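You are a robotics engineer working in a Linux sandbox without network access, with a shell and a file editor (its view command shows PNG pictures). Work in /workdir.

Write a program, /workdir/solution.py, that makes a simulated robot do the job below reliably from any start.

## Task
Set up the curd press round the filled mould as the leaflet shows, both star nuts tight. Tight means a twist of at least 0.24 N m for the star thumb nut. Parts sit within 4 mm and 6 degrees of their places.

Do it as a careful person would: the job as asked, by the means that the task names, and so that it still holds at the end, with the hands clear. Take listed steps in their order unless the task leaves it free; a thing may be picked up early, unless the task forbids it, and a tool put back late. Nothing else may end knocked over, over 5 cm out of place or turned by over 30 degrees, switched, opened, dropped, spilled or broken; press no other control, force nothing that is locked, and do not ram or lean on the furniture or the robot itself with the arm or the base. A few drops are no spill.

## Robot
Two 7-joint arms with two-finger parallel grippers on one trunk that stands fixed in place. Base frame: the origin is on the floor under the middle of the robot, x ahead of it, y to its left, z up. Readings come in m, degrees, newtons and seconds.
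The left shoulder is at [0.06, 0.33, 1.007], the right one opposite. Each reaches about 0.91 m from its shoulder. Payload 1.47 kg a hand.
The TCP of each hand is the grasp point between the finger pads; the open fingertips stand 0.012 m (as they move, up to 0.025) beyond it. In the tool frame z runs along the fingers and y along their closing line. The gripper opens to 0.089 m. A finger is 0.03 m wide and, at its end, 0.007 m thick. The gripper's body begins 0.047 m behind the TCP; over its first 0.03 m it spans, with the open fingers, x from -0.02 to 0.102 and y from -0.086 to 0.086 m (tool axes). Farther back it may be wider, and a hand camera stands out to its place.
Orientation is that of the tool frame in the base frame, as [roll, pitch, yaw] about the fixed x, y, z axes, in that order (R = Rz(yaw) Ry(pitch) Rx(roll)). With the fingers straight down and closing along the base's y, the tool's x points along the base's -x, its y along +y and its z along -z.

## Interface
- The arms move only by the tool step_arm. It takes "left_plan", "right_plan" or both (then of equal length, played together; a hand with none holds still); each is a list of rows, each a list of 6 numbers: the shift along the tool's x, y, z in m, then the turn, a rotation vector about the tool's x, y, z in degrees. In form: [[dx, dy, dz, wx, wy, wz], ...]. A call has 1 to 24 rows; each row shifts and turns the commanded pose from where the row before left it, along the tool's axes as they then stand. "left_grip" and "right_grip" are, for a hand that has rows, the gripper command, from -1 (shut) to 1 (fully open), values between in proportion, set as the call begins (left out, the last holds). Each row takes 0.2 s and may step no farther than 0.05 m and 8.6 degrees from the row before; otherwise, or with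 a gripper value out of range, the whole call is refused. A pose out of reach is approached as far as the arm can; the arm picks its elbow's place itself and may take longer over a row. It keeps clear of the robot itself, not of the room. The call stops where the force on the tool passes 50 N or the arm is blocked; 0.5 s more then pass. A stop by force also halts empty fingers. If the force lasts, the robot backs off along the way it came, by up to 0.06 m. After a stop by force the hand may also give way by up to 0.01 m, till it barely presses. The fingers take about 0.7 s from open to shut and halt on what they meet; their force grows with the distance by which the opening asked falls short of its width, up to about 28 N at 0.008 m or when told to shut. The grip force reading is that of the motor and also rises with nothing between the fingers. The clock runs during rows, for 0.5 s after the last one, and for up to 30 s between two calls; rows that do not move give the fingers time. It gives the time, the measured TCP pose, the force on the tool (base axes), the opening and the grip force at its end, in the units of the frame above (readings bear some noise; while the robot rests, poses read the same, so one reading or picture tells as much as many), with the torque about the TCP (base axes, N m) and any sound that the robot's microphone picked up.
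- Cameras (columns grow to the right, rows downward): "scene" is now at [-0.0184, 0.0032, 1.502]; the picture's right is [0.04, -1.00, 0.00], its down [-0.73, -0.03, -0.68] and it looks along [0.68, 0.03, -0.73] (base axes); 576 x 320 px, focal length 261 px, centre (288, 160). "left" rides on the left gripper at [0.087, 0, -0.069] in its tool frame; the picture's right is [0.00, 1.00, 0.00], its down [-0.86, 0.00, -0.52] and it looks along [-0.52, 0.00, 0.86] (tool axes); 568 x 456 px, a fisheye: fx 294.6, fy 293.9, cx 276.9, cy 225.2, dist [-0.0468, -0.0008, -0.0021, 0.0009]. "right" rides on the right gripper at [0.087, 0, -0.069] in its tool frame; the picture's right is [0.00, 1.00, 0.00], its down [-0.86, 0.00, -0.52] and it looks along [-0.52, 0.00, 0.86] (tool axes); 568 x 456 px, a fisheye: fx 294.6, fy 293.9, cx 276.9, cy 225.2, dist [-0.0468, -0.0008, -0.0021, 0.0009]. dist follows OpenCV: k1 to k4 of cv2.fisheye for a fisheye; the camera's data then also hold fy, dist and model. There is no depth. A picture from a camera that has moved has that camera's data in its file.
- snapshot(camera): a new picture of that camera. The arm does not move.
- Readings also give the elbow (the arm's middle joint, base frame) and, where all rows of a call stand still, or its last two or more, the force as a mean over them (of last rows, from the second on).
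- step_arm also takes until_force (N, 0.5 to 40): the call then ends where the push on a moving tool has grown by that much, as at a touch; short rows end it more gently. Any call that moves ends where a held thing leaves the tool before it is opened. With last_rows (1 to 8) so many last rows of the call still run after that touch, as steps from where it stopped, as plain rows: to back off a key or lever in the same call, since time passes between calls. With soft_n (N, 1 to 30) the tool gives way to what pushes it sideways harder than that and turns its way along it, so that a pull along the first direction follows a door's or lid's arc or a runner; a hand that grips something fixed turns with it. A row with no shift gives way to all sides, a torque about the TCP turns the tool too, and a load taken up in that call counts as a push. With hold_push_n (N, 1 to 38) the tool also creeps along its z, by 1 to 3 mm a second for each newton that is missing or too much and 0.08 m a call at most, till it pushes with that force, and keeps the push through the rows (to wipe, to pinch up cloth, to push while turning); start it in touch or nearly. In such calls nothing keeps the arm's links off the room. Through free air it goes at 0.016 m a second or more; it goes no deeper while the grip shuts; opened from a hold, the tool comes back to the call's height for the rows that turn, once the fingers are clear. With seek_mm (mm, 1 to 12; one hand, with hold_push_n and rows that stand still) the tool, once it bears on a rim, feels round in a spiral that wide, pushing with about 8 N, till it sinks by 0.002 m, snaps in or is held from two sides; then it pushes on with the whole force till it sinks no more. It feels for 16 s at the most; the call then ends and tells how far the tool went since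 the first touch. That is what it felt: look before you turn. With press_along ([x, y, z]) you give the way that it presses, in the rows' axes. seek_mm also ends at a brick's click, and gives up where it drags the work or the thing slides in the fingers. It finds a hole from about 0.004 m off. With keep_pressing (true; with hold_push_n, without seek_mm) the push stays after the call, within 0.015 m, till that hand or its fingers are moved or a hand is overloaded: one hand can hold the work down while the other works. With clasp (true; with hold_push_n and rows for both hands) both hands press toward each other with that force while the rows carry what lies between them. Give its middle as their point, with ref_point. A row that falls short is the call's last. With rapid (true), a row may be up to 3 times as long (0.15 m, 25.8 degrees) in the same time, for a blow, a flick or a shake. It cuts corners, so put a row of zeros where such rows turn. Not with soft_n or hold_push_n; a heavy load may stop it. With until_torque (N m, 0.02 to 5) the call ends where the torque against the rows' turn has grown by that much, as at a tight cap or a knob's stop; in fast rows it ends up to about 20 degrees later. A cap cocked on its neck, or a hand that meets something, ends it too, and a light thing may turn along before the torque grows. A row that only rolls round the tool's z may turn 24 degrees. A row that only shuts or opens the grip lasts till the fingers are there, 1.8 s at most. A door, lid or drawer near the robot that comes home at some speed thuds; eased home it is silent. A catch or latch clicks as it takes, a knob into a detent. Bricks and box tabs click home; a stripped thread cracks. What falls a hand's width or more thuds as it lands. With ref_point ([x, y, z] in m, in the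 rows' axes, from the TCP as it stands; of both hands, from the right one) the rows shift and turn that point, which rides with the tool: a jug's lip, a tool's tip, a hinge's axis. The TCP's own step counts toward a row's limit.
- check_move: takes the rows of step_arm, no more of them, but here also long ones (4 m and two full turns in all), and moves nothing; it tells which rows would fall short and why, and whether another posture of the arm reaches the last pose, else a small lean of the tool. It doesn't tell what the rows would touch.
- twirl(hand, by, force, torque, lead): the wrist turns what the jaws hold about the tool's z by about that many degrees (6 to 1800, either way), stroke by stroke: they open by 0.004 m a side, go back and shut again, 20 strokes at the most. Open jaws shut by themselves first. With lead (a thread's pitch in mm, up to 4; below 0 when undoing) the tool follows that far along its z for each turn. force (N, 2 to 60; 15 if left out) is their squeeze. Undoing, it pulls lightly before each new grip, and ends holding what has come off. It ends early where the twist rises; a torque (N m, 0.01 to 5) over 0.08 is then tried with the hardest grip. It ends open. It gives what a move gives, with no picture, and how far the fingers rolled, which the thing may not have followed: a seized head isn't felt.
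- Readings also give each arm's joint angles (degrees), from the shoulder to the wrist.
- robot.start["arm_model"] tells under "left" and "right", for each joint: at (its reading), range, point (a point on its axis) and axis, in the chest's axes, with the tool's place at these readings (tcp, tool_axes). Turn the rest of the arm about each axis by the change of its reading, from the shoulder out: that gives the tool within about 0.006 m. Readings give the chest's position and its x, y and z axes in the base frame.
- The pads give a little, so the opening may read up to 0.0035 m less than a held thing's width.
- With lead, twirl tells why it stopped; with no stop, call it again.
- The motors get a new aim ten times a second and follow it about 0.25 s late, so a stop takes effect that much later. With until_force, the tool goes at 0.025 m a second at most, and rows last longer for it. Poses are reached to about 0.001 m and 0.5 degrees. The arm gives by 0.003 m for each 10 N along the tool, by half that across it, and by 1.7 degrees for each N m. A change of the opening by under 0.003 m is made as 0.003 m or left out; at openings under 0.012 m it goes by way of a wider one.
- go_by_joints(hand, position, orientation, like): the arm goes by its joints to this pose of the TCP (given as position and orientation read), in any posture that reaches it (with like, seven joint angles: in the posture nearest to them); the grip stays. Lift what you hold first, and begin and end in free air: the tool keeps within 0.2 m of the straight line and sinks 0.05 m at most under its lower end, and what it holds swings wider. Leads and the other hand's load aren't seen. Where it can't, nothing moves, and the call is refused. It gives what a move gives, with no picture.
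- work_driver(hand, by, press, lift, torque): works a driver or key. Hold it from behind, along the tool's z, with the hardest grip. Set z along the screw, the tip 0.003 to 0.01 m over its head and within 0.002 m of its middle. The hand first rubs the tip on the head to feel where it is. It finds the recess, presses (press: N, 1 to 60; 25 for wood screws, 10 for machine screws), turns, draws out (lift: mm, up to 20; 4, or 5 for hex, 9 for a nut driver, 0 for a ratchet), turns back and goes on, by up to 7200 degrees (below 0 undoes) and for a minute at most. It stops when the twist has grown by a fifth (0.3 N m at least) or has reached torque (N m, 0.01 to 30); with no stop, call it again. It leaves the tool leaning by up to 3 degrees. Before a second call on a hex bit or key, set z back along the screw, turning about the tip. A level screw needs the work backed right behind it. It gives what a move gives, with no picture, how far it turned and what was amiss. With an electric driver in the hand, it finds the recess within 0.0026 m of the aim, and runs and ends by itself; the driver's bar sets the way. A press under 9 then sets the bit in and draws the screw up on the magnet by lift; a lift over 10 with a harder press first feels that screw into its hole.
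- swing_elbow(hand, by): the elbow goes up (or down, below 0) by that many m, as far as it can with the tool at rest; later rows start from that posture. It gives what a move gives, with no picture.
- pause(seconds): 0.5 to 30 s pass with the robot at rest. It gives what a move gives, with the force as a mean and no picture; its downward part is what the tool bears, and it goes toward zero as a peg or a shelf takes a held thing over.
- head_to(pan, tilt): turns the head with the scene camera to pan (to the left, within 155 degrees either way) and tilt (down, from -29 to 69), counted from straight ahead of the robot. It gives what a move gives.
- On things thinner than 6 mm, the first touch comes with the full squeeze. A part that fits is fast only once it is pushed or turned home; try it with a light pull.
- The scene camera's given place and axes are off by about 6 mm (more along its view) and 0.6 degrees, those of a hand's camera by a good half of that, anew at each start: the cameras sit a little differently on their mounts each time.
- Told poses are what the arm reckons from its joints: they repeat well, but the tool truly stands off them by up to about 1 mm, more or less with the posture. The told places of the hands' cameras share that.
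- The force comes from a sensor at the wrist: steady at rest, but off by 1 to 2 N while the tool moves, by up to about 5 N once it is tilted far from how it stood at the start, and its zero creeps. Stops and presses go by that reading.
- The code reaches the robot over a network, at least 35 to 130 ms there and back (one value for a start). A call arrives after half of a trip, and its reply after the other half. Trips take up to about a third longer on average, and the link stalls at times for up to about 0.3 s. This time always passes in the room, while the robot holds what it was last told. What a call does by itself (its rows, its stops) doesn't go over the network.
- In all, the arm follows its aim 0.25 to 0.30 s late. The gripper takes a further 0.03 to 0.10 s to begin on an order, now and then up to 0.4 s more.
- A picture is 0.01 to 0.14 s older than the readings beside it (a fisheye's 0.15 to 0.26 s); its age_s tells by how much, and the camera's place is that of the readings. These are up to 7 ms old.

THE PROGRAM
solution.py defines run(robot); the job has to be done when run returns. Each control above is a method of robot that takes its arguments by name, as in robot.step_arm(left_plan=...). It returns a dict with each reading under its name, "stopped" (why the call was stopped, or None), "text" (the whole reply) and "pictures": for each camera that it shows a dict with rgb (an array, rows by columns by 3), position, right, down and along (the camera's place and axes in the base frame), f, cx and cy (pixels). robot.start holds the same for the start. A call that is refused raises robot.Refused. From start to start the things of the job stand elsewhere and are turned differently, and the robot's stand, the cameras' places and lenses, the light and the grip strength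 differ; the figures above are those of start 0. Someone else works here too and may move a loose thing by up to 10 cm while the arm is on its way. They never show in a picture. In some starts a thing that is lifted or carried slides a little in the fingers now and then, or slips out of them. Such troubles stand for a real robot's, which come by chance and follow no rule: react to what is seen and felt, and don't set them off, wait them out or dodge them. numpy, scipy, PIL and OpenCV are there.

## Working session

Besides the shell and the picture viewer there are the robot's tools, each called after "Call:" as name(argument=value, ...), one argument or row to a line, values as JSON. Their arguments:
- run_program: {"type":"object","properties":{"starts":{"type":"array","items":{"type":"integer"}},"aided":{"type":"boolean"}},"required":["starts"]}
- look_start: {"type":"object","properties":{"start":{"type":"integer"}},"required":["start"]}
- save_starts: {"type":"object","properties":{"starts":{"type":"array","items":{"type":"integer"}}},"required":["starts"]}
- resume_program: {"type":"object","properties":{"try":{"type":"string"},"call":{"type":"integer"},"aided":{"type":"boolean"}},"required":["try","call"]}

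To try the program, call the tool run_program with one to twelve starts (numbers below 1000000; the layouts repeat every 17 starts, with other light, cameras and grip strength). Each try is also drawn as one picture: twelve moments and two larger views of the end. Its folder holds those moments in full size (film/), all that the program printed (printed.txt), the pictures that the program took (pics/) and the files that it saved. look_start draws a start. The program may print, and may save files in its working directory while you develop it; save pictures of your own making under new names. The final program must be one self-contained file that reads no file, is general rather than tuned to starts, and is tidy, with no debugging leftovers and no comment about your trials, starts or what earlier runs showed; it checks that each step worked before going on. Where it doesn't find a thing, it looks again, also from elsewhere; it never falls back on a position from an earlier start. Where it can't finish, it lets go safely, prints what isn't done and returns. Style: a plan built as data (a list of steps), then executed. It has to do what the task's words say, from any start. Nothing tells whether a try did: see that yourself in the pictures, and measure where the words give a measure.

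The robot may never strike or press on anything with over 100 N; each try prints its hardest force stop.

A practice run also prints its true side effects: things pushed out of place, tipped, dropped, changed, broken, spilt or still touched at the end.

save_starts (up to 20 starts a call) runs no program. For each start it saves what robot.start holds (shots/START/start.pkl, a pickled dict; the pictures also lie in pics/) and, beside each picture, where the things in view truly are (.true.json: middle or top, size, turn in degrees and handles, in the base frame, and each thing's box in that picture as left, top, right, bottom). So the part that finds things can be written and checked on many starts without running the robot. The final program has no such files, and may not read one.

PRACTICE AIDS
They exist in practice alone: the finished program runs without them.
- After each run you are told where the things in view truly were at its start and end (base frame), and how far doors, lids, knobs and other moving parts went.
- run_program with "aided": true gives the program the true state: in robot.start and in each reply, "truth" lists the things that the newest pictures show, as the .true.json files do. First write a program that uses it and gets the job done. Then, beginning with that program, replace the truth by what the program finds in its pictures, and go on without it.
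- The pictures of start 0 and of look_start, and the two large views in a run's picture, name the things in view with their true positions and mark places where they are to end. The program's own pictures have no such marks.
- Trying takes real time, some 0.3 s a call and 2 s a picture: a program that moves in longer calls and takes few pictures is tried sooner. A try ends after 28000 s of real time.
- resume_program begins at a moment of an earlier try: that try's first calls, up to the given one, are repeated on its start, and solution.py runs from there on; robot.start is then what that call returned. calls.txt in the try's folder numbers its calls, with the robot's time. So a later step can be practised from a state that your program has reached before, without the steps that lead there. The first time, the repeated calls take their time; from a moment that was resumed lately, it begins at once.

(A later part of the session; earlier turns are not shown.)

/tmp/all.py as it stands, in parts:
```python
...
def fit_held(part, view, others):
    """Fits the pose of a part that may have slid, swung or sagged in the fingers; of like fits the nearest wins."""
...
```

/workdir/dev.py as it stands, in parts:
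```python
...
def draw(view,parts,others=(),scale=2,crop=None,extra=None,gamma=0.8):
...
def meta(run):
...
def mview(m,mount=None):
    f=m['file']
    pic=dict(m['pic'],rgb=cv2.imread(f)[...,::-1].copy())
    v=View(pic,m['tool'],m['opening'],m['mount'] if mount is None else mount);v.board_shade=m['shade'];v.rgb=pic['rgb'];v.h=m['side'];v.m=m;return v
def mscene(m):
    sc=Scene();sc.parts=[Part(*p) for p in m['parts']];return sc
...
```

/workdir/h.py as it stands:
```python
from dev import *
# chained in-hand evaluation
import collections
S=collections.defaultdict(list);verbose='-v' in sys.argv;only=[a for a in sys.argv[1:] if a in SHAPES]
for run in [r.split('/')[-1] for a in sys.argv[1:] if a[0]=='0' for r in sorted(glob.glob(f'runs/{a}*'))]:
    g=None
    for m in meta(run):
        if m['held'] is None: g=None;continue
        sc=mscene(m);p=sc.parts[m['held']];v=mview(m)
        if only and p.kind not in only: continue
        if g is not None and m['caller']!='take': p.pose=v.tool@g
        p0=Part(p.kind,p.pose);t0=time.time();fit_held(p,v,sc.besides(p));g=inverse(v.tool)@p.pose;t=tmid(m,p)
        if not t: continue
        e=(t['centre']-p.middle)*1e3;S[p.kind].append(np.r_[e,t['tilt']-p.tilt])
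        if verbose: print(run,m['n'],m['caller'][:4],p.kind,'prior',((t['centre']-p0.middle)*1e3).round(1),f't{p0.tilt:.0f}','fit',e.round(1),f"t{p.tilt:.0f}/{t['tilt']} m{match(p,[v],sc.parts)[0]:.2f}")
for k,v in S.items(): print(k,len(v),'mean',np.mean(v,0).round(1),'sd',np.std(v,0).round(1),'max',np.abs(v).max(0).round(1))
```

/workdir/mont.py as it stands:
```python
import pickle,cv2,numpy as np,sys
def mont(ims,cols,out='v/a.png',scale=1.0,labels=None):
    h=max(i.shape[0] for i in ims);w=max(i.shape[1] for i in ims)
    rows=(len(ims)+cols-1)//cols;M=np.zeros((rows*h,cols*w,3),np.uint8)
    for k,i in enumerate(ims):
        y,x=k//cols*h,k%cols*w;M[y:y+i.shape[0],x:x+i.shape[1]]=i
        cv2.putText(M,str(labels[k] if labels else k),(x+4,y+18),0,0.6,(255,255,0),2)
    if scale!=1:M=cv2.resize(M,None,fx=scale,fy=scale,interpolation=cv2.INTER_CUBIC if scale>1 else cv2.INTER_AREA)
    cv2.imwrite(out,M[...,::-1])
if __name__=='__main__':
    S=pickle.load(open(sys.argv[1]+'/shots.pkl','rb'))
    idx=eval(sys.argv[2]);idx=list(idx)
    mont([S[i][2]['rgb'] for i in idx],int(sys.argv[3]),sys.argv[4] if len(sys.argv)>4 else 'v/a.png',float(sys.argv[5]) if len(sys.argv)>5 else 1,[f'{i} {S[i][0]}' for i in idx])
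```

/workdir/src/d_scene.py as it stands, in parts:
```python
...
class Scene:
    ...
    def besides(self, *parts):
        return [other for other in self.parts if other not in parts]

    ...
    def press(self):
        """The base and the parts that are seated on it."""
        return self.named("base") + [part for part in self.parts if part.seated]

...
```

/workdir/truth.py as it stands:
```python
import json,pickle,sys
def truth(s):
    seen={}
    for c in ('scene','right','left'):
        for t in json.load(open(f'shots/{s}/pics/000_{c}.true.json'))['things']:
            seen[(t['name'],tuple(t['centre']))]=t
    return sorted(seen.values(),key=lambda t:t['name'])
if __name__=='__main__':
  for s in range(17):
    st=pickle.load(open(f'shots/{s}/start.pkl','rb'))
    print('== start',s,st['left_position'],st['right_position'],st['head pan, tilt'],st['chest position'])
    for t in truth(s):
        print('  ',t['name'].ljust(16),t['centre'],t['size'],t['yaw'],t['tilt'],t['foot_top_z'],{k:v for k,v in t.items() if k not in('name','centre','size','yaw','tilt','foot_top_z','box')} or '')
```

```bash
cd /workdir; cat > q.py <<'E'
from dev import *
M=[m for m in meta('022_start4') if m['n'] in (319,324,327,338)]
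ims=[]
for m in M:
    v=mview(m);sc=mscene(m);p=sc.parts[m['held']]
    fit_held(p,v,sc.besides(p))
    ims.append(draw(v,[p,sc.press[0]],sc.parts,scale=1.4))
mont(ims,2,'v/a.png') if False else cv2.imwrite('v/a.png',np.vstack([np.hstack(ims[:2]),np.hstack(ims[2:])])[...,::-1])
E
OMP_NUM_THREADS=1 python3 q.py; OMP_NUM_THREADS=1 python3 h.py 022 -v bar; grep -h -A12 "== 7" runs/022_start{0,2,7,9,11,12,16}/log.txt | grep -E "stop|release" | cut -c1-170
```

```text
022_start0 384 take bar prior [1.2 0.7 0.6] t0 fit [1.  0.7 0.6] t0/0 m0.92
022_start0 390 line bar prior [0.1 1.  1. ] t1 fit [0.3 1.  0.9] t0/0 m0.86
022_start11 356 take bar prior [ 0.8 -0.2 -1.4] t0 fit [ 0.5 -0.4 -0.9] t1/0 m0.92
022_start11 360 line bar prior [ 0.5 -0.  -1.1] t0 fit [ 0.7 -0.3 -0.9] t0/1 m0.83
022_start11 409 take bar prior [ 0.4 -0.5 -0.4] t2 fit [ 0.8  0.1 -0.6] t1/2 m0.88
022_start11 412 line bar prior [-0.1  0.  -0.2] t0 fit [-0.   0.2 -0.2] t0/1 m0.83
022_start12 300 take bar prior [-0.2 -2.5 -2.9] t0 fit [ 1.1 -2.7  0.4] t0/0 m0.95
022_start12 304 line bar prior [ 0.9 -1.3  0.9] t0 fit [ 0.8 -1.3  0.9] t0/1 m0.88
022_start16 345 take bar prior [ 0.3 -0.3 -1. ] t0 fit [ 0.6 -0.6 -0.9] t1/0 m0.92
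022_start16 375 take bar prior [-0.2  1.7 -0.1] t0 fit [-0.4 -0.1  0.3] t1/0 m0.95
022_start16 380 line bar prior [-0.1 -0.4 -0.4] t0 fit [-0.1 -0.4 -0.3] t0/0 m0.94
022_start2 327 take bar prior [1.2 0.  0.4] t0 fit [1.1 0.1 0.4] t0/0 m0.92
022_start2 332 line bar prior [ 1.6  0.2 -0. ] t0 fit [ 1.5  0.1 -0.1] t0/1 m0.86
022_start4 319 take bar prior [ 0.4  0.1 -0. ] t0 fit [-3.8 -0.1  1.4] t0/0 m0.90
022_start4 324 line bar prior [-3.8 -0.1  1.2] t0 fit [-6.1  0.   1.7] t0/0 m0.84
022_start4 327 line bar prior [-6.6 -0.5  1.8] t0 fit [-4.7 -0.5  1.2] t0/0 m0.86
022_start4 338 line bar prior [-4.6 -0.4 -4.1] t8 fit [-0.4 -0.8  1.5] t3/2 m0.89
022_start7 308 take bar prior [-0.3 -0.1  0.3] t0 fit [ 0.6 -0.3 -0. ] t1/0 m0.93
022_start7 313 line bar prior [ 1.   0.2 -0.8] t0 fit [ 0.8 -0.1 -0.6] t0/1 m0.92
022_start9 402 take bar prior [ 0.1 -0.2 -0.8] t0 fit [ 0.5 -0.1  2.5] t2/0 m0.89
022_start9 406 line bar prior [ 0.8 -0.3  2.9] t2 fit [0.9 1.9 3.2] t2/1 m0.11
bar 21 mean [-0.2 -0.2  0.5 -0.3] sd [2.  0.9 1.1 0.7] max [6.1 2.7 3.2 1.7]
 392  595.0    stop l [0.7329 0.0329 0.928 ] F [-0.2, -0.5, -0.9] T [0.1, -0.01, 0.01] w 0.032 row 24 (left hand): force
 393  596.6    stop l [0.7331 0.0328 0.9237] F [-0.1, -0.3, 0.7] T [0.09, 0.01, 0.0] w 0.032 row 4 (left hand): force
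 393  596.6   release bar [ 0.7333 -0.0019  0.9037] t0@159 y-89.8 [true-est [-0.3  2.9 60.3] t0 y-90.0] rel [ -0.   -0.2 136.6]
 335  494.6    stop r [ 0.6837 -0.0217  0.9256] F [-0.2, -0.2, 0.0] T [-0.02, -0.03, -0.01] w 0.0318 row 3 (right hand): force
 335  494.6   release bar [ 0.6847 -0.0216  0.9051] t0@-41 y1.1 [true-est [ 0.3 -1.4 60.9] t1 y1.0] rel [  0.8   0.5 135.6]
 316  461.4    stop r [ 0.6919 -0.0378  0.9261] F [-0.2, -0.4, 0.5] T [0.04, -0.02, -0.01] w 0.0318 row 3 (right hand): force
 316  461.4   release bar [ 0.692  -0.0371  0.9056] t0@4 y58.3 [true-est [ 1.   0.1 59.4] t1 y58.0] rel [ -1.1   0.  136.9]
 411  577.7    stop r [ 0.6705 -0.0801  0.9346] F [-0.3, 0.2, -1.1] T [0.0, 0.04, -0.02] w 0.032 row 24 (right hand): force
 412  579.0    stop r [ 0.6702 -0.0803  0.931 ] F [-0.8, -0.1, -0.6] T [0.01, -0.05, 0.01] w 0.032 row 4 (right hand): force
 412  579.0   release bar [ 0.6709 -0.0805  0.9108] t0@-61 y-13.6 [true-est [ 0.1 -0.5 57.2] t1 y-14.0] rel [ -0.7  -0.2 139.8]
 366  540.4    stop r [ 0.639  -0.0547  0.9279] F [-0.1, 0.2, -1.1] T [-0.03, -0.02, 0.0] w 0.0321 row 3 (right hand): force
 366  540.4   release bar [ 0.6386 -0.0533  0.9072] t0@4 y85.1 [true-est [ 2.4  0.3 57.8] t1 y85.0] rel [ -1.4   0.3 138.2]
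 296  458.4    stop r [ 0.6643 -0.2256  0.8049] F [-1.0, -0.1, 0.4] T [0.0, -0.12, 0.0] w 0.044 row 19 (right hand): force
 309  477.0    stop r [ 0.6156 -0.057   0.9793] F [-0.3, 0.5, -0.1] T [-0.01, -0.13, -0.03] w 0.0319 row 7 (right hand): force
 310  478.2    stop r [ 0.6155 -0.0571  0.9793] F [-0.8, 0.1, 0.1] T [0.01, -0.13, -0.04] w 0.0319 row 3 (right hand): force
 311  488.0    stop r [ 0.6167 -0.0594  0.9287] F [-0.4, 0.1, 0.3] T [0.0, -0.06, -0.02] w 0.0319 row 3 (right hand): it sank and bears again, or is held from two sides
 311  488.0   release bar [ 0.6166 -0.0603  0.9048] t2@99 y83.2 [true-est [ 1.4  1.3 61.2] t1 y83.0] rel [ -3.2  -1.4 136. ]
 347  499.9    stop r [ 0.6803 -0.3858  0.7911] F [0.3, 0.1, 0.8] T [0.1, 0.13, 0.08] w 0.0319 row 20 (right hand): force
 347  499.9   release bar [ 0.6806 -0.3865  0.771 ] t0@-179 y-89.8 [true-est [-15.6  58.5  56. ] t0 y0.0] rel [-287.1   52.3    2.3]
 386  556.7    stop r [ 0.7328 -0.1065  0.9268] F [0.6, -0.3, 0.7] T [-0.08, 0.07, 0.0] w 0.0319 row 3 (right hand): force
```

View /workdir/v/a.png

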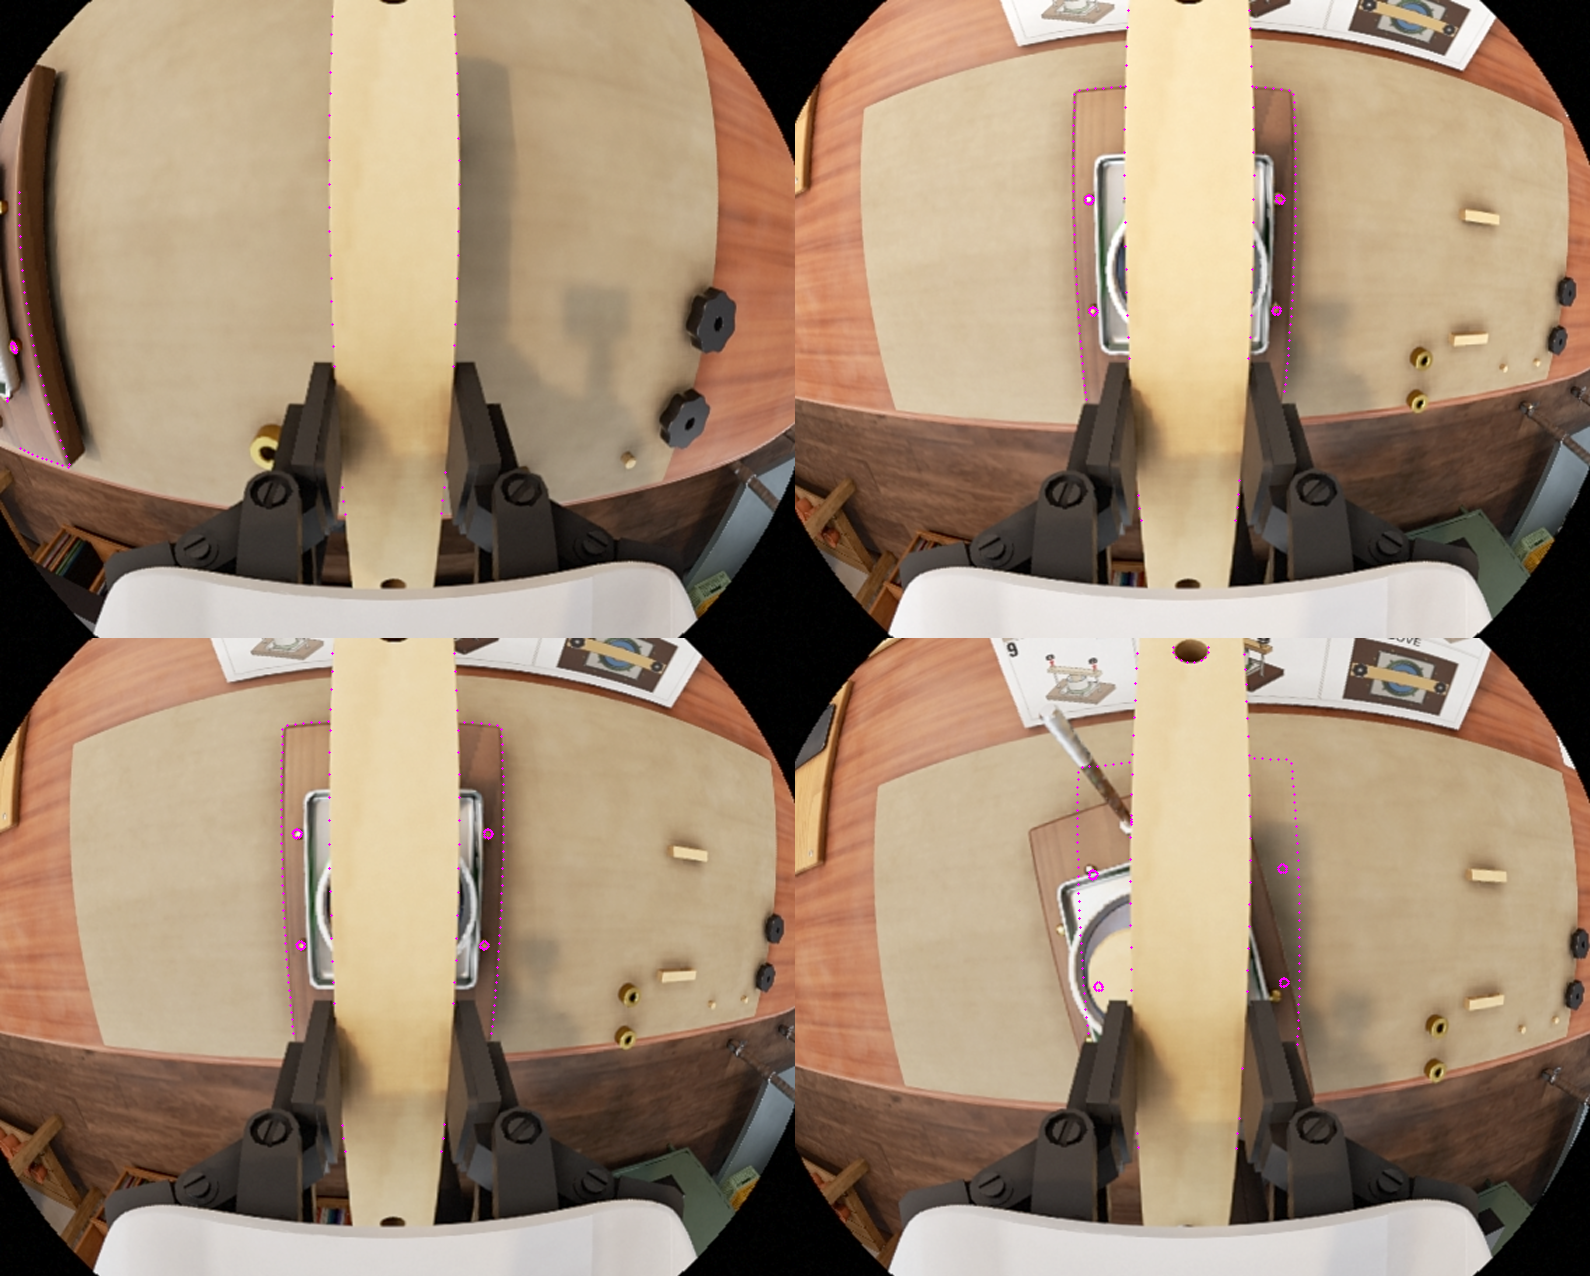

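```bash
cd /workdir; for f in runs/0{1,2}*/log.txt; do awk -v r=$(dirname $f | sed 's/runs.//') '/left the tool/{p=$0} /slipped out/{k=$0; want=1} want&&/examined/{print r; print "   " substr(p,1,60); print "   " substr($0,1,130); want=0}' $f; done | sed 's/  */ /g' | cut -c1-130; echo; for f in runs/02*/log.txt; do awk -v r=$(dirname $f | sed 's/runs.//') '/==/{s=$4" "$5" "$6" "$7} /sank|spiral|gave up|felt|drag|snap/{print r, s, substr($0,index($0," w "),110)}' $f; done | sed 's/  */ /g; s/row 3 ([a-z]* hand)://' | cut -c1-150
```

```text
018_start0
 173 257.6 stop l [0.8103 0.2511 0.8642] F [-0.2, -0.7, 
 186 273.4 examined 3 mould [0.8096 0.2499 0.7935] t0@0 [true-est [ 0.4 1.1 -0.5] t0] like 0.75
021_start11
 123 221.4 stop r [0.5447 0.1698 0.8309] F [0.1, 0.4, -0
 138 244.4 examined 3 tray [0.6002 0.1706 0.7686] t0@0 y89.7 [true-est [-0.2 2.4 0.4] t0 y-90.0] like 0.78
021_start11
 256 441.9 stop l [0.7503 0.1452 0.8617] F [-0.1, -0.1, 
 269 457.5 examined 3 mould [0.749 0.1465 0.7935] t0@0 [true-est [ 1. 1.5 -0.5] t0] like 0.71
021_start2
 389 605.1 stop r [ 0.6638 -0.2289 0.8983] F [-0.3, 0.2
 402 620.1 examined 3 bar [ 0.6636 -0.2287 0.782 ] t0@0 y-0.6 [true-est [ 1.4 -0.3 0. ] t0 y-1.0] like 0.85
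021_start3
 114 182.2 stop l [0.723 0.3417 0.9077] F [-0.2, 0.3, 0
 140 222.1 examined 3 stand [0.7655 0.3304 0.772 ] t0@0 [true-est [ 0.5 -0.4 0. ] t0] like 0.87
021_start3
 712 1172.0 stop r [ 0.5767 -0.2353 0.9246] F [1.4, -0.4
 745 1229.3 examined 3 collar [ 0.5368 -0.2399 0.7716] t90@16 [true-est [-0.8 -1.1 -1.6] t90] like 0.43
021_start4
 301 485.2 stop r [ 0.6387 -0.2277 0.8435] F [0.4, -0.5
 314 500.7 examined 3 bar [ 0.6646 -0.2279 0.782 ] t0@0 y-0.5 [true-est [ 0.4 -0.1 0. ] t0 y0.0] like 0.68
021_start9
 228 363.2 stop r [ 0.7195 -0.4049 0.8356] F [0.0, 0.0,
 242 380.2 examined 3 follower [ 0.722 -0.4037 0.778 ] t0@0 [true-est [ 0. -0.3 0. ] t0] like 0.74
022_start2
 112 172.4 stop l [0.6652 0.3981 0.8362] F [0.4, 0.1, 0.
 127 189.7 examined 3 stand [0.7039 0.3786 0.7708] t13@93 [true-est [ 0.1 -0.6 0.2] t13] like 0.87
022_start2
 503 753.5 stop r [ 0.6715 -0.2138 0.9542] F [-1.1, 1.0
 538 802.0 examined 3 nut [ 0.6833 -0.2916 0.7701] t178@-12 [true-est [ 1.7 -0.4 -0.1] t180] like 0.74
022_start4
 151 241.3 stop l [0.752 0.1976 0.8554] F [0.4, 0.0, 0.
 166 257.7 examined 3 mould [0.754 0.1941 0.7935] t0@0 [true-est [ 1. -0.1 -0.5] t0] like 0.69
022_start9
 109 157.8 stop l [0.7207 0.256 0.8421] F [0.1, 0.7, 0.
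 145 204.6 examined 3 stand [0.6522 0.2182 0.772 ] t0@0 [true-est [-0.2 -0.2 0. ] t0] like 0.81

021_start11 2 put the tray w 0.0033  it sank and bears again, or is held from two sides
021_start12 7 put the cross w 0.0319  it sank and bears again, or is held from two sides
021_start12 8 put a collar w 0.0183  it sank and bears again, or is held from two sides
021_start16 8 put a collar w 0.0185  it sank and bears again, or is held from two sides
021_start2 7 put the cross w 0.0318  it sank and bears again, or is held from two sides
021_start2 8 put a collar w 0.0189  it sank and bears again, or is held from two sides
021_start3 8 put a collar w 0.0187  it sank and bears again, or is held from two sides
021_start4 8 put a collar w 0.0185  it sank and bears again, or is held from two sides
021_start4 8 put a collar w 0.0185  it sank and bears again, or is held from two sides
021_start4 9 put a collar w 0.0185  it sank and bears again, or is held from two sides
021_start4 10 put a star w 0.0366  it sank and bears again, or is held from two sides
022_start0 11 put a star w 0.0358  it sank and bears again, or is held from two sides
022_start11 7 put the cross w 0.0321  it sank and bears again, or is held from two sides
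022_start11 9 put a collar w 0.0189  it sank and bears again, or is held from two sides
022_start11 10 put a star w 0.0369  it sank and bears again, or is held from two sides
022_start11 11 put a star w 0.036  it sank and bears again, or is held from two sides
022_start12 7 put the cross w 0.0319  it sank and bears again, or is held from two sides
022_start12 8 put a collar w 0.0189  it sank and bears again, or is held from two sides
022_start12 10 put a star w 0.0357  it sank and bears again, or is held from two sides
022_start12 11 put a star w 0.0363  it sank and bears again, or is held from two sides
022_start2 8 put a collar w 0.02  it sank and bears again, or is held from two sides
022_start2 9 put a collar w 0.0185  it sank and bears again, or is held from two sides
022_start4 7 put the cross w 0.0318  it sank and bears again, or is held from two sides
022_start7 11 put a star w 0.0359  it sank and bears again, or is held from two sides
022_start9 9 put a collar w 0.0184  it sank and bears again, or is held from two sides
```

```bash
cd /workdir; ./lg 022_start2 "^ 503" 32; echo; ./lg 022_start11 "== 7" 32; echo; ./lg 022_start12 "== 7" 12
```

```text
 503 753.5 stop r [0.6715 -0.2138 0.9542] F [-1.1, 1.0, -0.6] T [-0.13, -0.21, -0.2] w 0.0 the held thing left the tool
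 504 755.1 TROUBLE the nut slipped out of the fingers
 538 802.0 examined 3 nut [0.6833 -0.2916 0.7701] t178@-12 [[1.7 -0.4 -0.1] t180] like 0.74
 538 802.0 MAKE WAY
 538 802.0 take right [0.673 -0.286 0.791 -32.803 51.536 0.901] -> [0.624 -0.307 0.79 -135. -40. 0.] fall 0
 552 831.0 held nut [0.6845 -0.2921 0.81] t179@-12 [[0.5 0.1 5.] t180] w 0.0366 d [-2.1 -0.1 3.] [-0.1 -0.4 0.] m 0.79
 555 843.1 stop r [0.6201 -0.3086 0.7925] F [-1.2, 0.6, -0.3] T [-0.12, -0.2, -0.17] w 0.0366 force
 555 843.1 release nut [0.6382 -0.2924 0.7805] t90@45 [[46.8 0.4 34.5] t180] rel [-59. -274.9 20.9]
 581 881.9 examined 4 nut [0.6059 -0.4254 0.761] t15@-97 [[1.1 -0.6 0.] t16] like 0.74
 581 881.9 take right [0.605 -0.435 0.782 83.045 45.042 -0.] -> [0.781 -0.022 0.965 21.277 30. -0.] fall 0
 592 909.3 held nut [0.6067 -0.426 0.8052] t15@-97 [[0.3 0. 0.8] t15] w 0.0366 d [0.1 0.2 0.3] [0.1 -0.3 -0.] m 0.67
 597 919.0 held nut [0.7851 -0.02 0.9733] t0@148 [[0.9 1. -0.3] t2] w 0.0366 d [-0.2 0.1 -0.] [-0. -0.1 -0.1] m 0.58
 601 925.8 stop r [0.7813 -0.0214 0.9668] F [-0.3, 0.2, 0.4] T [-0.17, -0.17, -0.11] w 0.0363 force
 601 925.8 release nut [0.785 -0.02 0.9441] t0@138 [[1. 1. 28.9] t2] rel [100.7 -0.9 175.3]
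 611 936.4 review nut [0.784 -0.0203 0.9442] t2@142 [[1. 0.3 -0.2] t0] rel [100.7 -0.9 175.4]
 611 936.4 == 11 put a star nut on the second rod
 628 955.7 examined 3 nut [0.6346 -0.2972 0.7799] t90@45 [[1.4 -0.8 0.1] t90] like 0.60
 628 955.7 take right [0.646 -0.282 0.794 38.773 -29.84 -11.548] -> [0.577 -0.038 0.962 61.539 60. -0.] fall 0
 638 981.4 held nut [0.6336 -0.301 0.8244] t91@44 [[2.4 2. -1.4] t90] w 0.0359 d [0. -0.2 -0.] [0. -0.6 0.4] m 0.71
 642 990.6 held nut [0.5843 -0.0247 0.9744] t0@70 [[0.7 -0.3 1.6] t1] w 0.0359 d [0.2 -0.1 0.3] [-0.1 -0.2 -0.] m 0.63
 647 997.7 stop r [0.5774 -0.0379 0.9708] F [-0.9, 1.9, -1.6] T [0.0, -0.31, -0.35] w 0.0359 force
 648 999.1 stop r [0.5771 -0.0379 0.967] F [1.8, 3.0, -2.9] T [0.01, -0.36, -0.41] w 0.0359 force
 648 999.1 release nut [0.5838 -0.0245 0.9483] t0@159 [[1.2 -0.5 27.7] t1] rel [-99. 0.2 178.7]
 658 1010.4 review nut [0.5835 -0.0251 0.9428] t1@13 [[1.5 1.1 1.2] t0] rel [-99.4 -0.4 173.2]
 658 1010.4 == 12 tighten both nuts
 666 1018.6 review nut [0.7836 -0.02 0.9438] t2@-122 [[1.4 0. 0.2] t0] rel [100.5 0.2 174.2]
 666 1018.6 stroke right 7 [0.781 -0.023 0.959 48.903 30. -0.]
 676 1035.1 turn [0.7786 -0.0197 0.9593] [1.5, 2.7, -0.2] -0.08 0.0366
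 680 1041.5 turn [0.779 -0.0197 0.9593] [0.4, 1.2, -0.3] -0.04 0.0366
 684 1047.7 turn [0.7785 -0.0197 0.9597] [2.0, 0.9, 0.3] -0.06 0.0355
 688 1054.0 turn [0.7783 -0.0195 0.9593] [0.0, 3.2, -0.4] -0.01 0.0363
 692 1059.7 turn [0.778 -0.0195 0.9592] [0.7, 2.4, -0.4] -0.02 0.0366

 330 487.6 == 7 put the cross bar over the rods
 343 502.8 examined 3 bar [0.6648 -0.2771 0.782] t0@0 y-0.0 [[0.2 -0.9 0.] t0 y0.0] like 0.88
 343 502.8 take right [0.664 -0.277 0.802 -0.013 10. -0.] -> [0.64 -0.053 0.923 84.903 10. -0.] fall 0
 356 521.2 held bar [0.6645 -0.2776 0.8269] t1@2 y-0.1 [[0.5 -0.4 -0.9] t0 y0.0] w 0.0321 d [0.1 -0.2 0.5] [-0. -0.8 -0.1] m 0.92
 360 529.0 held bar [0.6403 -0.0527 0.9659] t0@15 y84.7 [[0.7 -0.3 -0.9] t1 y85.0] w 0.0321 d [0.2 -0.2 0.3] [-0. 0.1 0.1] m 0.83
 366 540.4 stop r [0.639 -0.0547 0.9279] F [-0.1, 0.2, -1.1] T [-0.03, -0.02, 0.0] w 0.0321 force
 366 540.4 release bar [0.6386 -0.0533 0.9072] t0@4 y85.1 [[2.4 0.3 57.8] t1 y85.0] rel [-1.4 0.3 138.2]
 376 553.3 review bar [0.6388 -0.0522 0.9057] t2@-94 y85.1 [[0.2 -0.8 0.3] t2 y85.0] rel [-0.3 1.2 136.7]
 388 567.1 examined 3 bar [0.6392 -0.0521 0.904] t0@0 y84.9 [[-0.2 -0.9 2.] t2 y85.0] like 0.66
 396 575.9 review bar [0.639 -0.0522 0.9053] t2@-93 y85.1 [[-0. -0.8 0.7] t2 y85.0] rel [-0.2 1.3 136.3]
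 396 575.9 take right [0.639 -0.054 0.925 85.069 12.38 0.095] -> [0.64 -0.052 0.924 84.888 10. -0.] fall 0
 409 595.1 held bar [0.6382 -0.0531 0.9506] t1@-85 y84.9 [[0.8 0.1 -0.6] t2 y85.0] w 0.0321 d [-0.7 -0.3 -0.3] [-0.1 -0.9 0.2] m 0.88
 412 597.9 held bar [0.64 -0.0512 0.9672] t0@-137 y84.8 [[-0. 0.2 -0.2] t1 y85.0] w 0.0321 d [-0.2 -0.1 -0.1] [0. 0. 0.] m 0.83
 414 603.9 stop r [0.6399 -0.0522 0.9441] F [-0.5, -1.5, -1.8] T [-0.01, -0.03, -0.04] w 0.0321 force
 415 605.5 stop r [0.6393 -0.0515 0.9389] F [-0.4, -0.8, -1.7] T [-0.07, 0.01, -0.04] w 0.0321 force
 416 611.8 stop r [0.6399 -0.0534 0.9252] F [-0.3, 0.2, 0.5] T [-0.09, -0.01, -0.01] w 0.0321 it sank and bears again, or is held from two sides
 416 611.8 release bar [0.6394 -0.0534 0.9054] t0@70 y85.3 [[0.6 2.4 61.6] t1 y85.0] rel [-1.1 -0.6 135.9]
 426 624.8 review bar [0.6393 -0.0526 0.9054] t0@30 y85.4 [[0.7 -1.4 -0.4] t0 y85.0] rel [-0.8 0.5 135.9]
 426 624.8 == 8 put a collar on the first rod
 444 644.4 examined 3 collar [0.6671 -0.2195 0.768] t0@0 [[-0.1 -0.5 0.] t0] like 0.71
 444 644.4 take right [0.666 -0.22 0.791 40.02 20. -0.] -> [0.648 0.047 0.944 54.892 20. -0.] fall 0.0
 458 665.9 held collar [0.6663 -0.2191 0.8139] t0@141 [[-0.3 -0.9 -0.9] t0] w 0.0201 d [-0.5 -0.3 -0.6] [0.1 -0.2 0.] m 0.49
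 462 675.5 held collar [0.6495 0.0488 0.9653] t0@20 [[0.5 -0.8 -1.3] t0] w 0.0201 d [0.2 -0.1 0.1] [0. 0. 0.] m 0.50
 467 683.9 release collar [0.6492 0.0474 0.9164] t1@-132 [[0.8 0.6 47.6] t0] rel [100.2 -0.7 149.6]
 477 695.1 review collar [0.6493 0.0477 0.915] t2@-131 [[-0.3 -0.7 -1.] t5] rel [100.6 -0.9 148.2]
 477 695.1 == 9 put a collar on the second rod
 494 714.0 examined 3 collar [0.5715 -0.2276 0.768] t0@0 [[0.5 -0.4 0.] t0] like 0.75
 494 714.0 take right [0.571 -0.228 0.79 10.341 10. -0.] -> [0.63 -0.152 0.942 14.836 10. -0.] fall 0.0
 507 733.6 held collar [0.573 -0.227 0.8137] t0@113 [[-1. -1. -1.7] t0] w 0.0189 d [-0.4 -0.1 -0.5] [-0. -0.4 -0.] m 0.70
 512 739.2 held collar [0.6315 -0.1502 0.9644] t0@14 [[-0.5 -0.8 -1.4] t0] w 0.0189 d [0.2 0.1 0.1] [0. -0.1 0.] m 0.68
 514 742.6 stop r [0.6314 -0.1514 0.9753] F [-1.1, -0.5, -0.5] T [-0.1, -0.02, -0.02] w 0.0189 force
 515 743.7 stop r [0.6317 -0.1511 0.9758] F [-0.5, 0.0, -0.1] T [-0.06, -0.03, -0.01] w 0.0189 force

 271 422.7 == 7 put the cross bar over the rods
 286 442.5 examined 3 bar [0.6655 -0.2251 0.782] t0@0 y0.0 [[-0.5 -2.9 0.] t0 y0.0] like 0.86
 286 442.5 take right [0.665 -0.225 0.803 0.023 15. -0.] -> [0.616 -0.06 0.924 83.311 15. -0.] fall 0
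 296 458.4 stop r [0.6643 -0.2256 0.8049] F [-1.0, -0.1, 0.4] T [0.0, -0.12, 0.0] w 0.044 force
 300 463.3 held bar [0.6639 -0.2253 0.8256] t0@112 y0.3 [[1.1 -2.7 0.4] t0 y0.0] w 0.0319 d [-2.1 -0.2 2.8] [-0. -0.2 0.] m 0.95
 304 471.0 held bar [0.6172 -0.0577 0.9651] t0@79 y83.2 [[0.8 -1.3 0.9] t1 y83.0] w 0.0319 d [0.1 0. -0.] [0.1 0. -0.1] m 0.88
 309 477.0 stop r [0.6156 -0.057 0.9793] F [-0.3, 0.5, -0.1] T [-0.01, -0.13, -0.03] w 0.0319 force
 310 478.2 stop r [0.6155 -0.0571 0.9793] F [-0.8, 0.1, 0.1] T [0.01, -0.13, -0.04] w 0.0319 force
 311 488.0 stop r [0.6167 -0.0594 0.9287] F [-0.4, 0.1, 0.3] T [0.0, -0.06, -0.02] w 0.0319 it sank and bears again, or is held from two sides
 311 488.0 release bar [0.6166 -0.0603 0.9048] t2@99 y83.2 [[1.4 1.3 61.2] t1 y83.0] rel [-3.2 -1.4 136.]
 321 501.4 review bar [0.617 -0.0594 0.9048] t1@-36 y83.3 [[0. -2.6 0.2] t0 y83.0] rel [-2.1 0.2 136.]
 321 501.4 == 8 put a collar on the first rod
```

```bash
cd /workdir; ./lg 022_start0 "== 4" 22; echo; ./lg 022_start16 "== 6" 42; echo; ./lg 022_start7 "^ 70[0-9]" 22
```

```text
 141 227.7 == 4 put the mould in the stand
 156 245.1 examined 3 mould [0.7497 0.1974 0.7935] t0@0 [[0.3 0.6 -0.5] t0] like 0.72
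 156 245.1 take left [0.749 0.197 0.82 39.999 40. -0.] -> [0.732 -0.002 0.857 -0.239 40. -0.] fall 0
 171 278.5 held mould [0.75 0.1963 0.8387] t0@-18 [[1. 1.7 -0.7] t0] w 0.0845 d [-0.6 -0. -0.3] [0.1 -0.2 0.1] m 0.82
 171 278.5 TROUBLE the left hand found no clear way
 175 292.8 stop l [0.6201 0.2218 0.8207] F [-0.5, -0.1, -1.7] T [0.04, 0.01, 0.0] w 0.0845 force
 175 292.8 release mould [0.6201 0.2217 0.7942] t0@45 [[130.9 -23.7 43.8] t0] rel [222.3 113.3 2.8]
 190 309.1 examined 3 mould [0.6206 0.2226 0.7935] t0@0 [[0.4 0.4 -0.5] t0] like 0.77
 190 309.1 take left [0.622 0.221 0.818 -40.003 20. -0.] -> [0.735 -0.003 0.856 -40.239 20. -0.] fall 0
 196 315.4 TROUBLE the mould is no longer where it was
 225 345.2 examined 3 mould [0.5807 0.1315 0.7935] t0@0 [[0.3 0.5 -0.5] t0] like 0.71
 225 345.2 take right [0.583 0.133 0.818 39.993 20. -0.] -> [0.735 -0. 0.856 29.761 20. -0.] fall 0
 241 371.3 held mould [0.5803 0.1301 0.8363] t1@-120 [[0.7 0.9 1.7] t0] w 0.0845 d [-1.5 0.2 2.8] [-0.1 0.3 -0.] m 0.84
 245 377.0 held mould [0.7332 -0.0011 0.8636] t0@167 [[0.8 1.1 2.4] t1] w 0.0845 d [0.2 0.1 -0.1] [-0. 0.1 -0.] m 0.79
 248 382.9 stop r [0.7361 -0.0003 0.8593] F [-0.3, -0.8, -1.5] T [0.15, -0.05, 0.04] w 0.0845 force
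 248 382.9 release mould [0.7334 -0.0021 0.8316] t0@-11 [[0.6 2.1 34.4] t1] rel [-0.9 -0.5 40.8]
 259 394.5 review mould [0.7334 -0.0017 0.8319] t0@-176 [[0.6 0.7 1.1] t0] rel [-1. -0.8 41.1]
 259 394.5 == 5 put the follower on the curd
 273 410.7 examined 3 follower [0.7188 -0.3058 0.778] t0@0 [[1.2 0.8 0.] t0] like 0.77
 273 410.7 take right [0.717 -0.306 0.802 -0.004 20. -0.] -> [0.732 -0.001 0.882 19.962 20. -0.] fall 0
 286 432.6 held follower [0.7189 -0.3057 0.8204] t1@-25 [[1.1 0.7 2.6] t0] w 0.0221 d [-2. -0.2 2.7] [0.3 -0.6 0.1] m 0.78
 291 442.8 held follower [0.7321 -0.0009 0.8932] t0@161 [[-0.1 0.9 2.8] t1] w 0.0221 d [0.1 0.1 -0.3] [0. -0. 0.] m 0.71

 234 349.4 == 6 put the block over the follower's knob
 248 366.2 examined 3 block [0.7134 -0.4914 0.782] t0@0 [[0.6 -0.6 0.] t0] like 0.64
 248 366.2 take right [0.713 -0.491 0.803 -9.972 10. -0.] -> [0.732 -0.099 0.894 20.104 10. -0.] fall 0
 254 377.5 TROUBLE the block is no longer where it was
 283 410.7 examined 3 block [0.6681 -0.4129 0.782] t0@0 [[-0.1 -1.1 0.] t0] like 0.54
 283 410.7 take right [0.668 -0.413 0.803 -10.01 10. -0.] -> [0.732 -0.099 0.894 20.104 10. -0.] fall 0
 298 433.8 held block [0.6684 -0.4127 0.8269] t0@-12 [[-0.4 -0.3 0.1] t0] w 0.0416 d [0.1 -0.3 0.5] [0.3 -0.5 0.1] m 0.58
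 303 441.5 held block [0.7318 -0.1008 0.9106] t0@-18 [[0.2 -0.2 -0.6] t0] w 0.0416 d [-0. 0.1 0.3] [0.1 -0.1 0.] m 0.68
 308 449.0 stop r [0.7315 -0.1 0.8966] F [1.5, 0.0, 0.6] T [0.02, 0.16, 0.01] w 0.0416 force
 308 449.0 release block [0.7326 -0.0998 0.8752] t0@-143 [[-0.6 -1.2 34.8] t0] rel [-0.2 0. 94.4]
 319 459.7 review block [0.7318 -0.0999 0.8742] t1@-102 [[0.2 -0.1 0.8] t0] rel [-0.1 0.7 93.5]
 319 459.7 == 7 put the cross bar over the rods
 331 470.6 examined 3 bar [0.6649 -0.3274 0.782] t0@0 y0.0 [[0.1 -0.6 0.] t0 y0.0] like 0.72
 331 470.6 MAKE WAY
 331 470.6 take right [0.664 -0.327 0.802 0.022 10. -0.] -> [0.68 -0.386 0.79 -90. 10. -0.] fall 0
 345 491.4 held bar [0.6644 -0.3274 0.8279] t1@-15 y-0.0 [[0.6 -0.6 -0.9] t0 y0.0] w 0.0319 d [-0.5 -0.3 -0.] [-0.1 -1.4 0.2] m 0.92
 347 499.9 stop r [0.6803 -0.3858 0.7911] F [0.3, 0.1, 0.8] T [0.1, 0.13, 0.08] w 0.0319 force
 347 499.9 release bar [0.6806 -0.3865 0.771] t0@-179 y-89.8 [[-15.6 58.5 56.] t0 y0.0] rel [-287.1 52.3 2.3]
 361 515.9 examined 3 bar [0.6799 -0.3867 0.77] t0@0 y-89.5 [[0.1 -1.3 0.] t0 y-90.0] like 0.77
 361 515.9 take right [0.68 -0.392 0.791 90.461 35. -0.] -> [0.733 -0.105 0.925 90.067 35. -0.] fall 0
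 375 538.1 held bar [0.6804 -0.3879 0.8147] t1@77 y-89.5 [[-0.4 -0.1 0.3] t0 y-90.0] w 0.0319 d [1.2 0.2 1.3] [0.1 -0.4 -0.1] m 0.95
 380 546.1 held bar [0.7341 -0.1006 0.9653] t0@23 y-90.1 [[-0.1 -0.4 -0.3] t0 y-90.0] w 0.0319 d [-0. 0. 0.] [-0. -0.1 -0.] m 0.94
 386 556.7 stop r [0.7328 -0.1065 0.9268] F [0.6, -0.3, 0.7] T [-0.08, 0.07, 0.0] w 0.0319 force
 386 556.7 release bar [0.733 -0.0987 0.9054] t0@-106 y-89.8 [[1. -2.3 59.6] t0 y-90.0] rel [0.9 -0. 136.]
 396 569.2 review bar [0.7327 -0.0985 0.9052] t0@-171 y-89.7 [[0.3 -0.5 -0.2] t0 y-90.0] rel [0.6 0.4 135.8]
 396 569.2 == 8 put a collar on the first rod
 413 588.1 examined 3 collar [0.6113 -0.2586 0.768] t0@0 [[0.7 -0.4 0.] t0] like 0.72
 413 588.1 take left [0.609 -0.256 0.791 -49.69 30. -0.] -> [0.73 0.003 0.944 -29.978 30. -0.] fall 0.0
 426 614.5 held collar [0.6126 -0.2593 0.8129] t0@-13 [[-0.6 0.3 -0.9] t0] w 0.0196 d [0.6 -0.1 0.5] [-0. -0.1 -0.] m 0.73
 430 622.7 held collar [0.7344 0.0014 0.9651] t0@24 [[-0.4 -0.4 -1.1] t1] w 0.0196 d [-0.3 -0.1 -0.4] [-0.2 0.4 -0.1] m 0.67
 433 629.3 release collar [0.7335 -0.0001 0.9182] t0@42 [[0.5 1.1 45.8] t1] rel [99.5 -0.4 151.1]
 443 640.0 review collar [0.7322 -0.0004 0.9163] t3@55 [[0.8 -0.6 0.7] t3] rel [99. 0.8 149.1]
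 443 640.0 == 9 put a collar on the second rod
 445 646.4 TROUBLE the left hand was stopped: the arm fell short
 465 668.4 examined 3 collar [0.5506 -0.4965 0.768] t0@0 [[0.4 -0.5 0.] t0] like 0.70
 465 668.4 take right [0.55 -0.496 0.79 -20.112 10. -0.] -> [0.732 -0.2 0.942 10.014 10. -0.] fall 0.0
 479 688.1 held collar [0.5515 -0.4962 0.8139] t0@-8 [[-0.5 -0.8 -0.9] t0] w 0.02 d [-0.3 -0.1 -0.4] [-0. -0.1 -0.] m 0.63
 484 697.7 held collar [0.732 -0.1988 0.966] t1@10 [[0. -1.2 -1.] t0] w 0.02 d [-0.1 0.1 -0.3] [0. -0.4 0.] m 0.55
 486 704.4 release collar [0.7325 -0.1992 0.9165] t0@-149 [[-0.5 -0.8 48.5] t0] rel [-100.1 0.7 148.9]
 496 715.0 review collar [0.7326 -0.2003 0.9221] t2@169 [[0.4 0.3 -1.1] t0] rel [-101. -0. 154.5]
 496 715.0 == 10 put a star nut on the first rod
 513 732.5 examined 3 nut [0.5675 -0.4334 0.77] t0@0 [[0.5 -0.6 0.] t0] like 0.78

 703 1176.3 stop l [0.7335 0.0596 0.9522] F [2.5, 1.5, 0.1] T [0.03, 0.16, -0.04] w 0.0355 the torque grew by the amount asked
 705 1179.1 wound True 2246 nut [0.7368 0.0564 0.9364] t3@156 [[-0.8 -1.4 0.6] t0]
 713 1189.2 review nut [0.6421 -0.1202 0.9347] t2@-5 [[-0.1 -0.8 1.3] t0] rel [-101. -0.3 165.6]
 713 1189.2 stroke right 25 [0.642 -0.12 0.947 122.677 0. -0.]
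 724 1213.8 stop r [0.6417 -0.1215 0.9478] F [2.1, 1.0, -0.2] T [0.06, 0.33, -0.23] w 0.0366 the torque grew by the amount asked
 726 1216.6 wound True 2323 nut [0.643 -0.123 0.9345] t2@-5 [[-1. 2. 1.5] t0]
 729 1221.6 TROUBLE the right hand was stopped: the arm fell short
 730 1226.2 UNFOLD right [76.7, -73.2, -47.2, 110.7, -54.6, 120.5, 23.9]
 741 1244.5 review nut [0.7346 0.0554 0.9345] t1@68 [[0.4 0.6 1.5] t0] rel [97.5 1.5 165.4]
 741 1244.5 stroke left 13 [0.734 0.055 0.95 29.278 20. -0.]
 752 1270.8 stop l [0.7354 0.0562 0.9481] F [0.9, -0.7, -0.4] T [0.11, -0.1, -0.2] w 0.0363 the torque grew by the amount asked
 754 1273.7 wound True 2254 nut [0.7349 0.0559 0.9345] t1@68 [[0.1 0.1 1.5] t0]
 762 1281.8 review nut [0.642 -0.1202 0.9344] t3@-20 [[-0. -0.8 1.6] t0] rel [-100.1 0.7 165.3]
 762 1281.8 stroke right 25 [0.642 -0.12 0.947 122.676 0. -0.]
 774 1306.7 stop r [0.6436 -0.1265 0.9487] F [-0.7, 0.4, -0.1] T [-0.06, -0.37, -0.08] w 0.0355 the torque grew by the amount asked
 776 1309.5 wound True 2331 nut [0.6429 -0.1226 0.9344] t3@-20 [[-0.9 1.6 1.6] t0]
 776 1309.5 == 13 take the hands clear
 778 1316.6 END cpu 109
```

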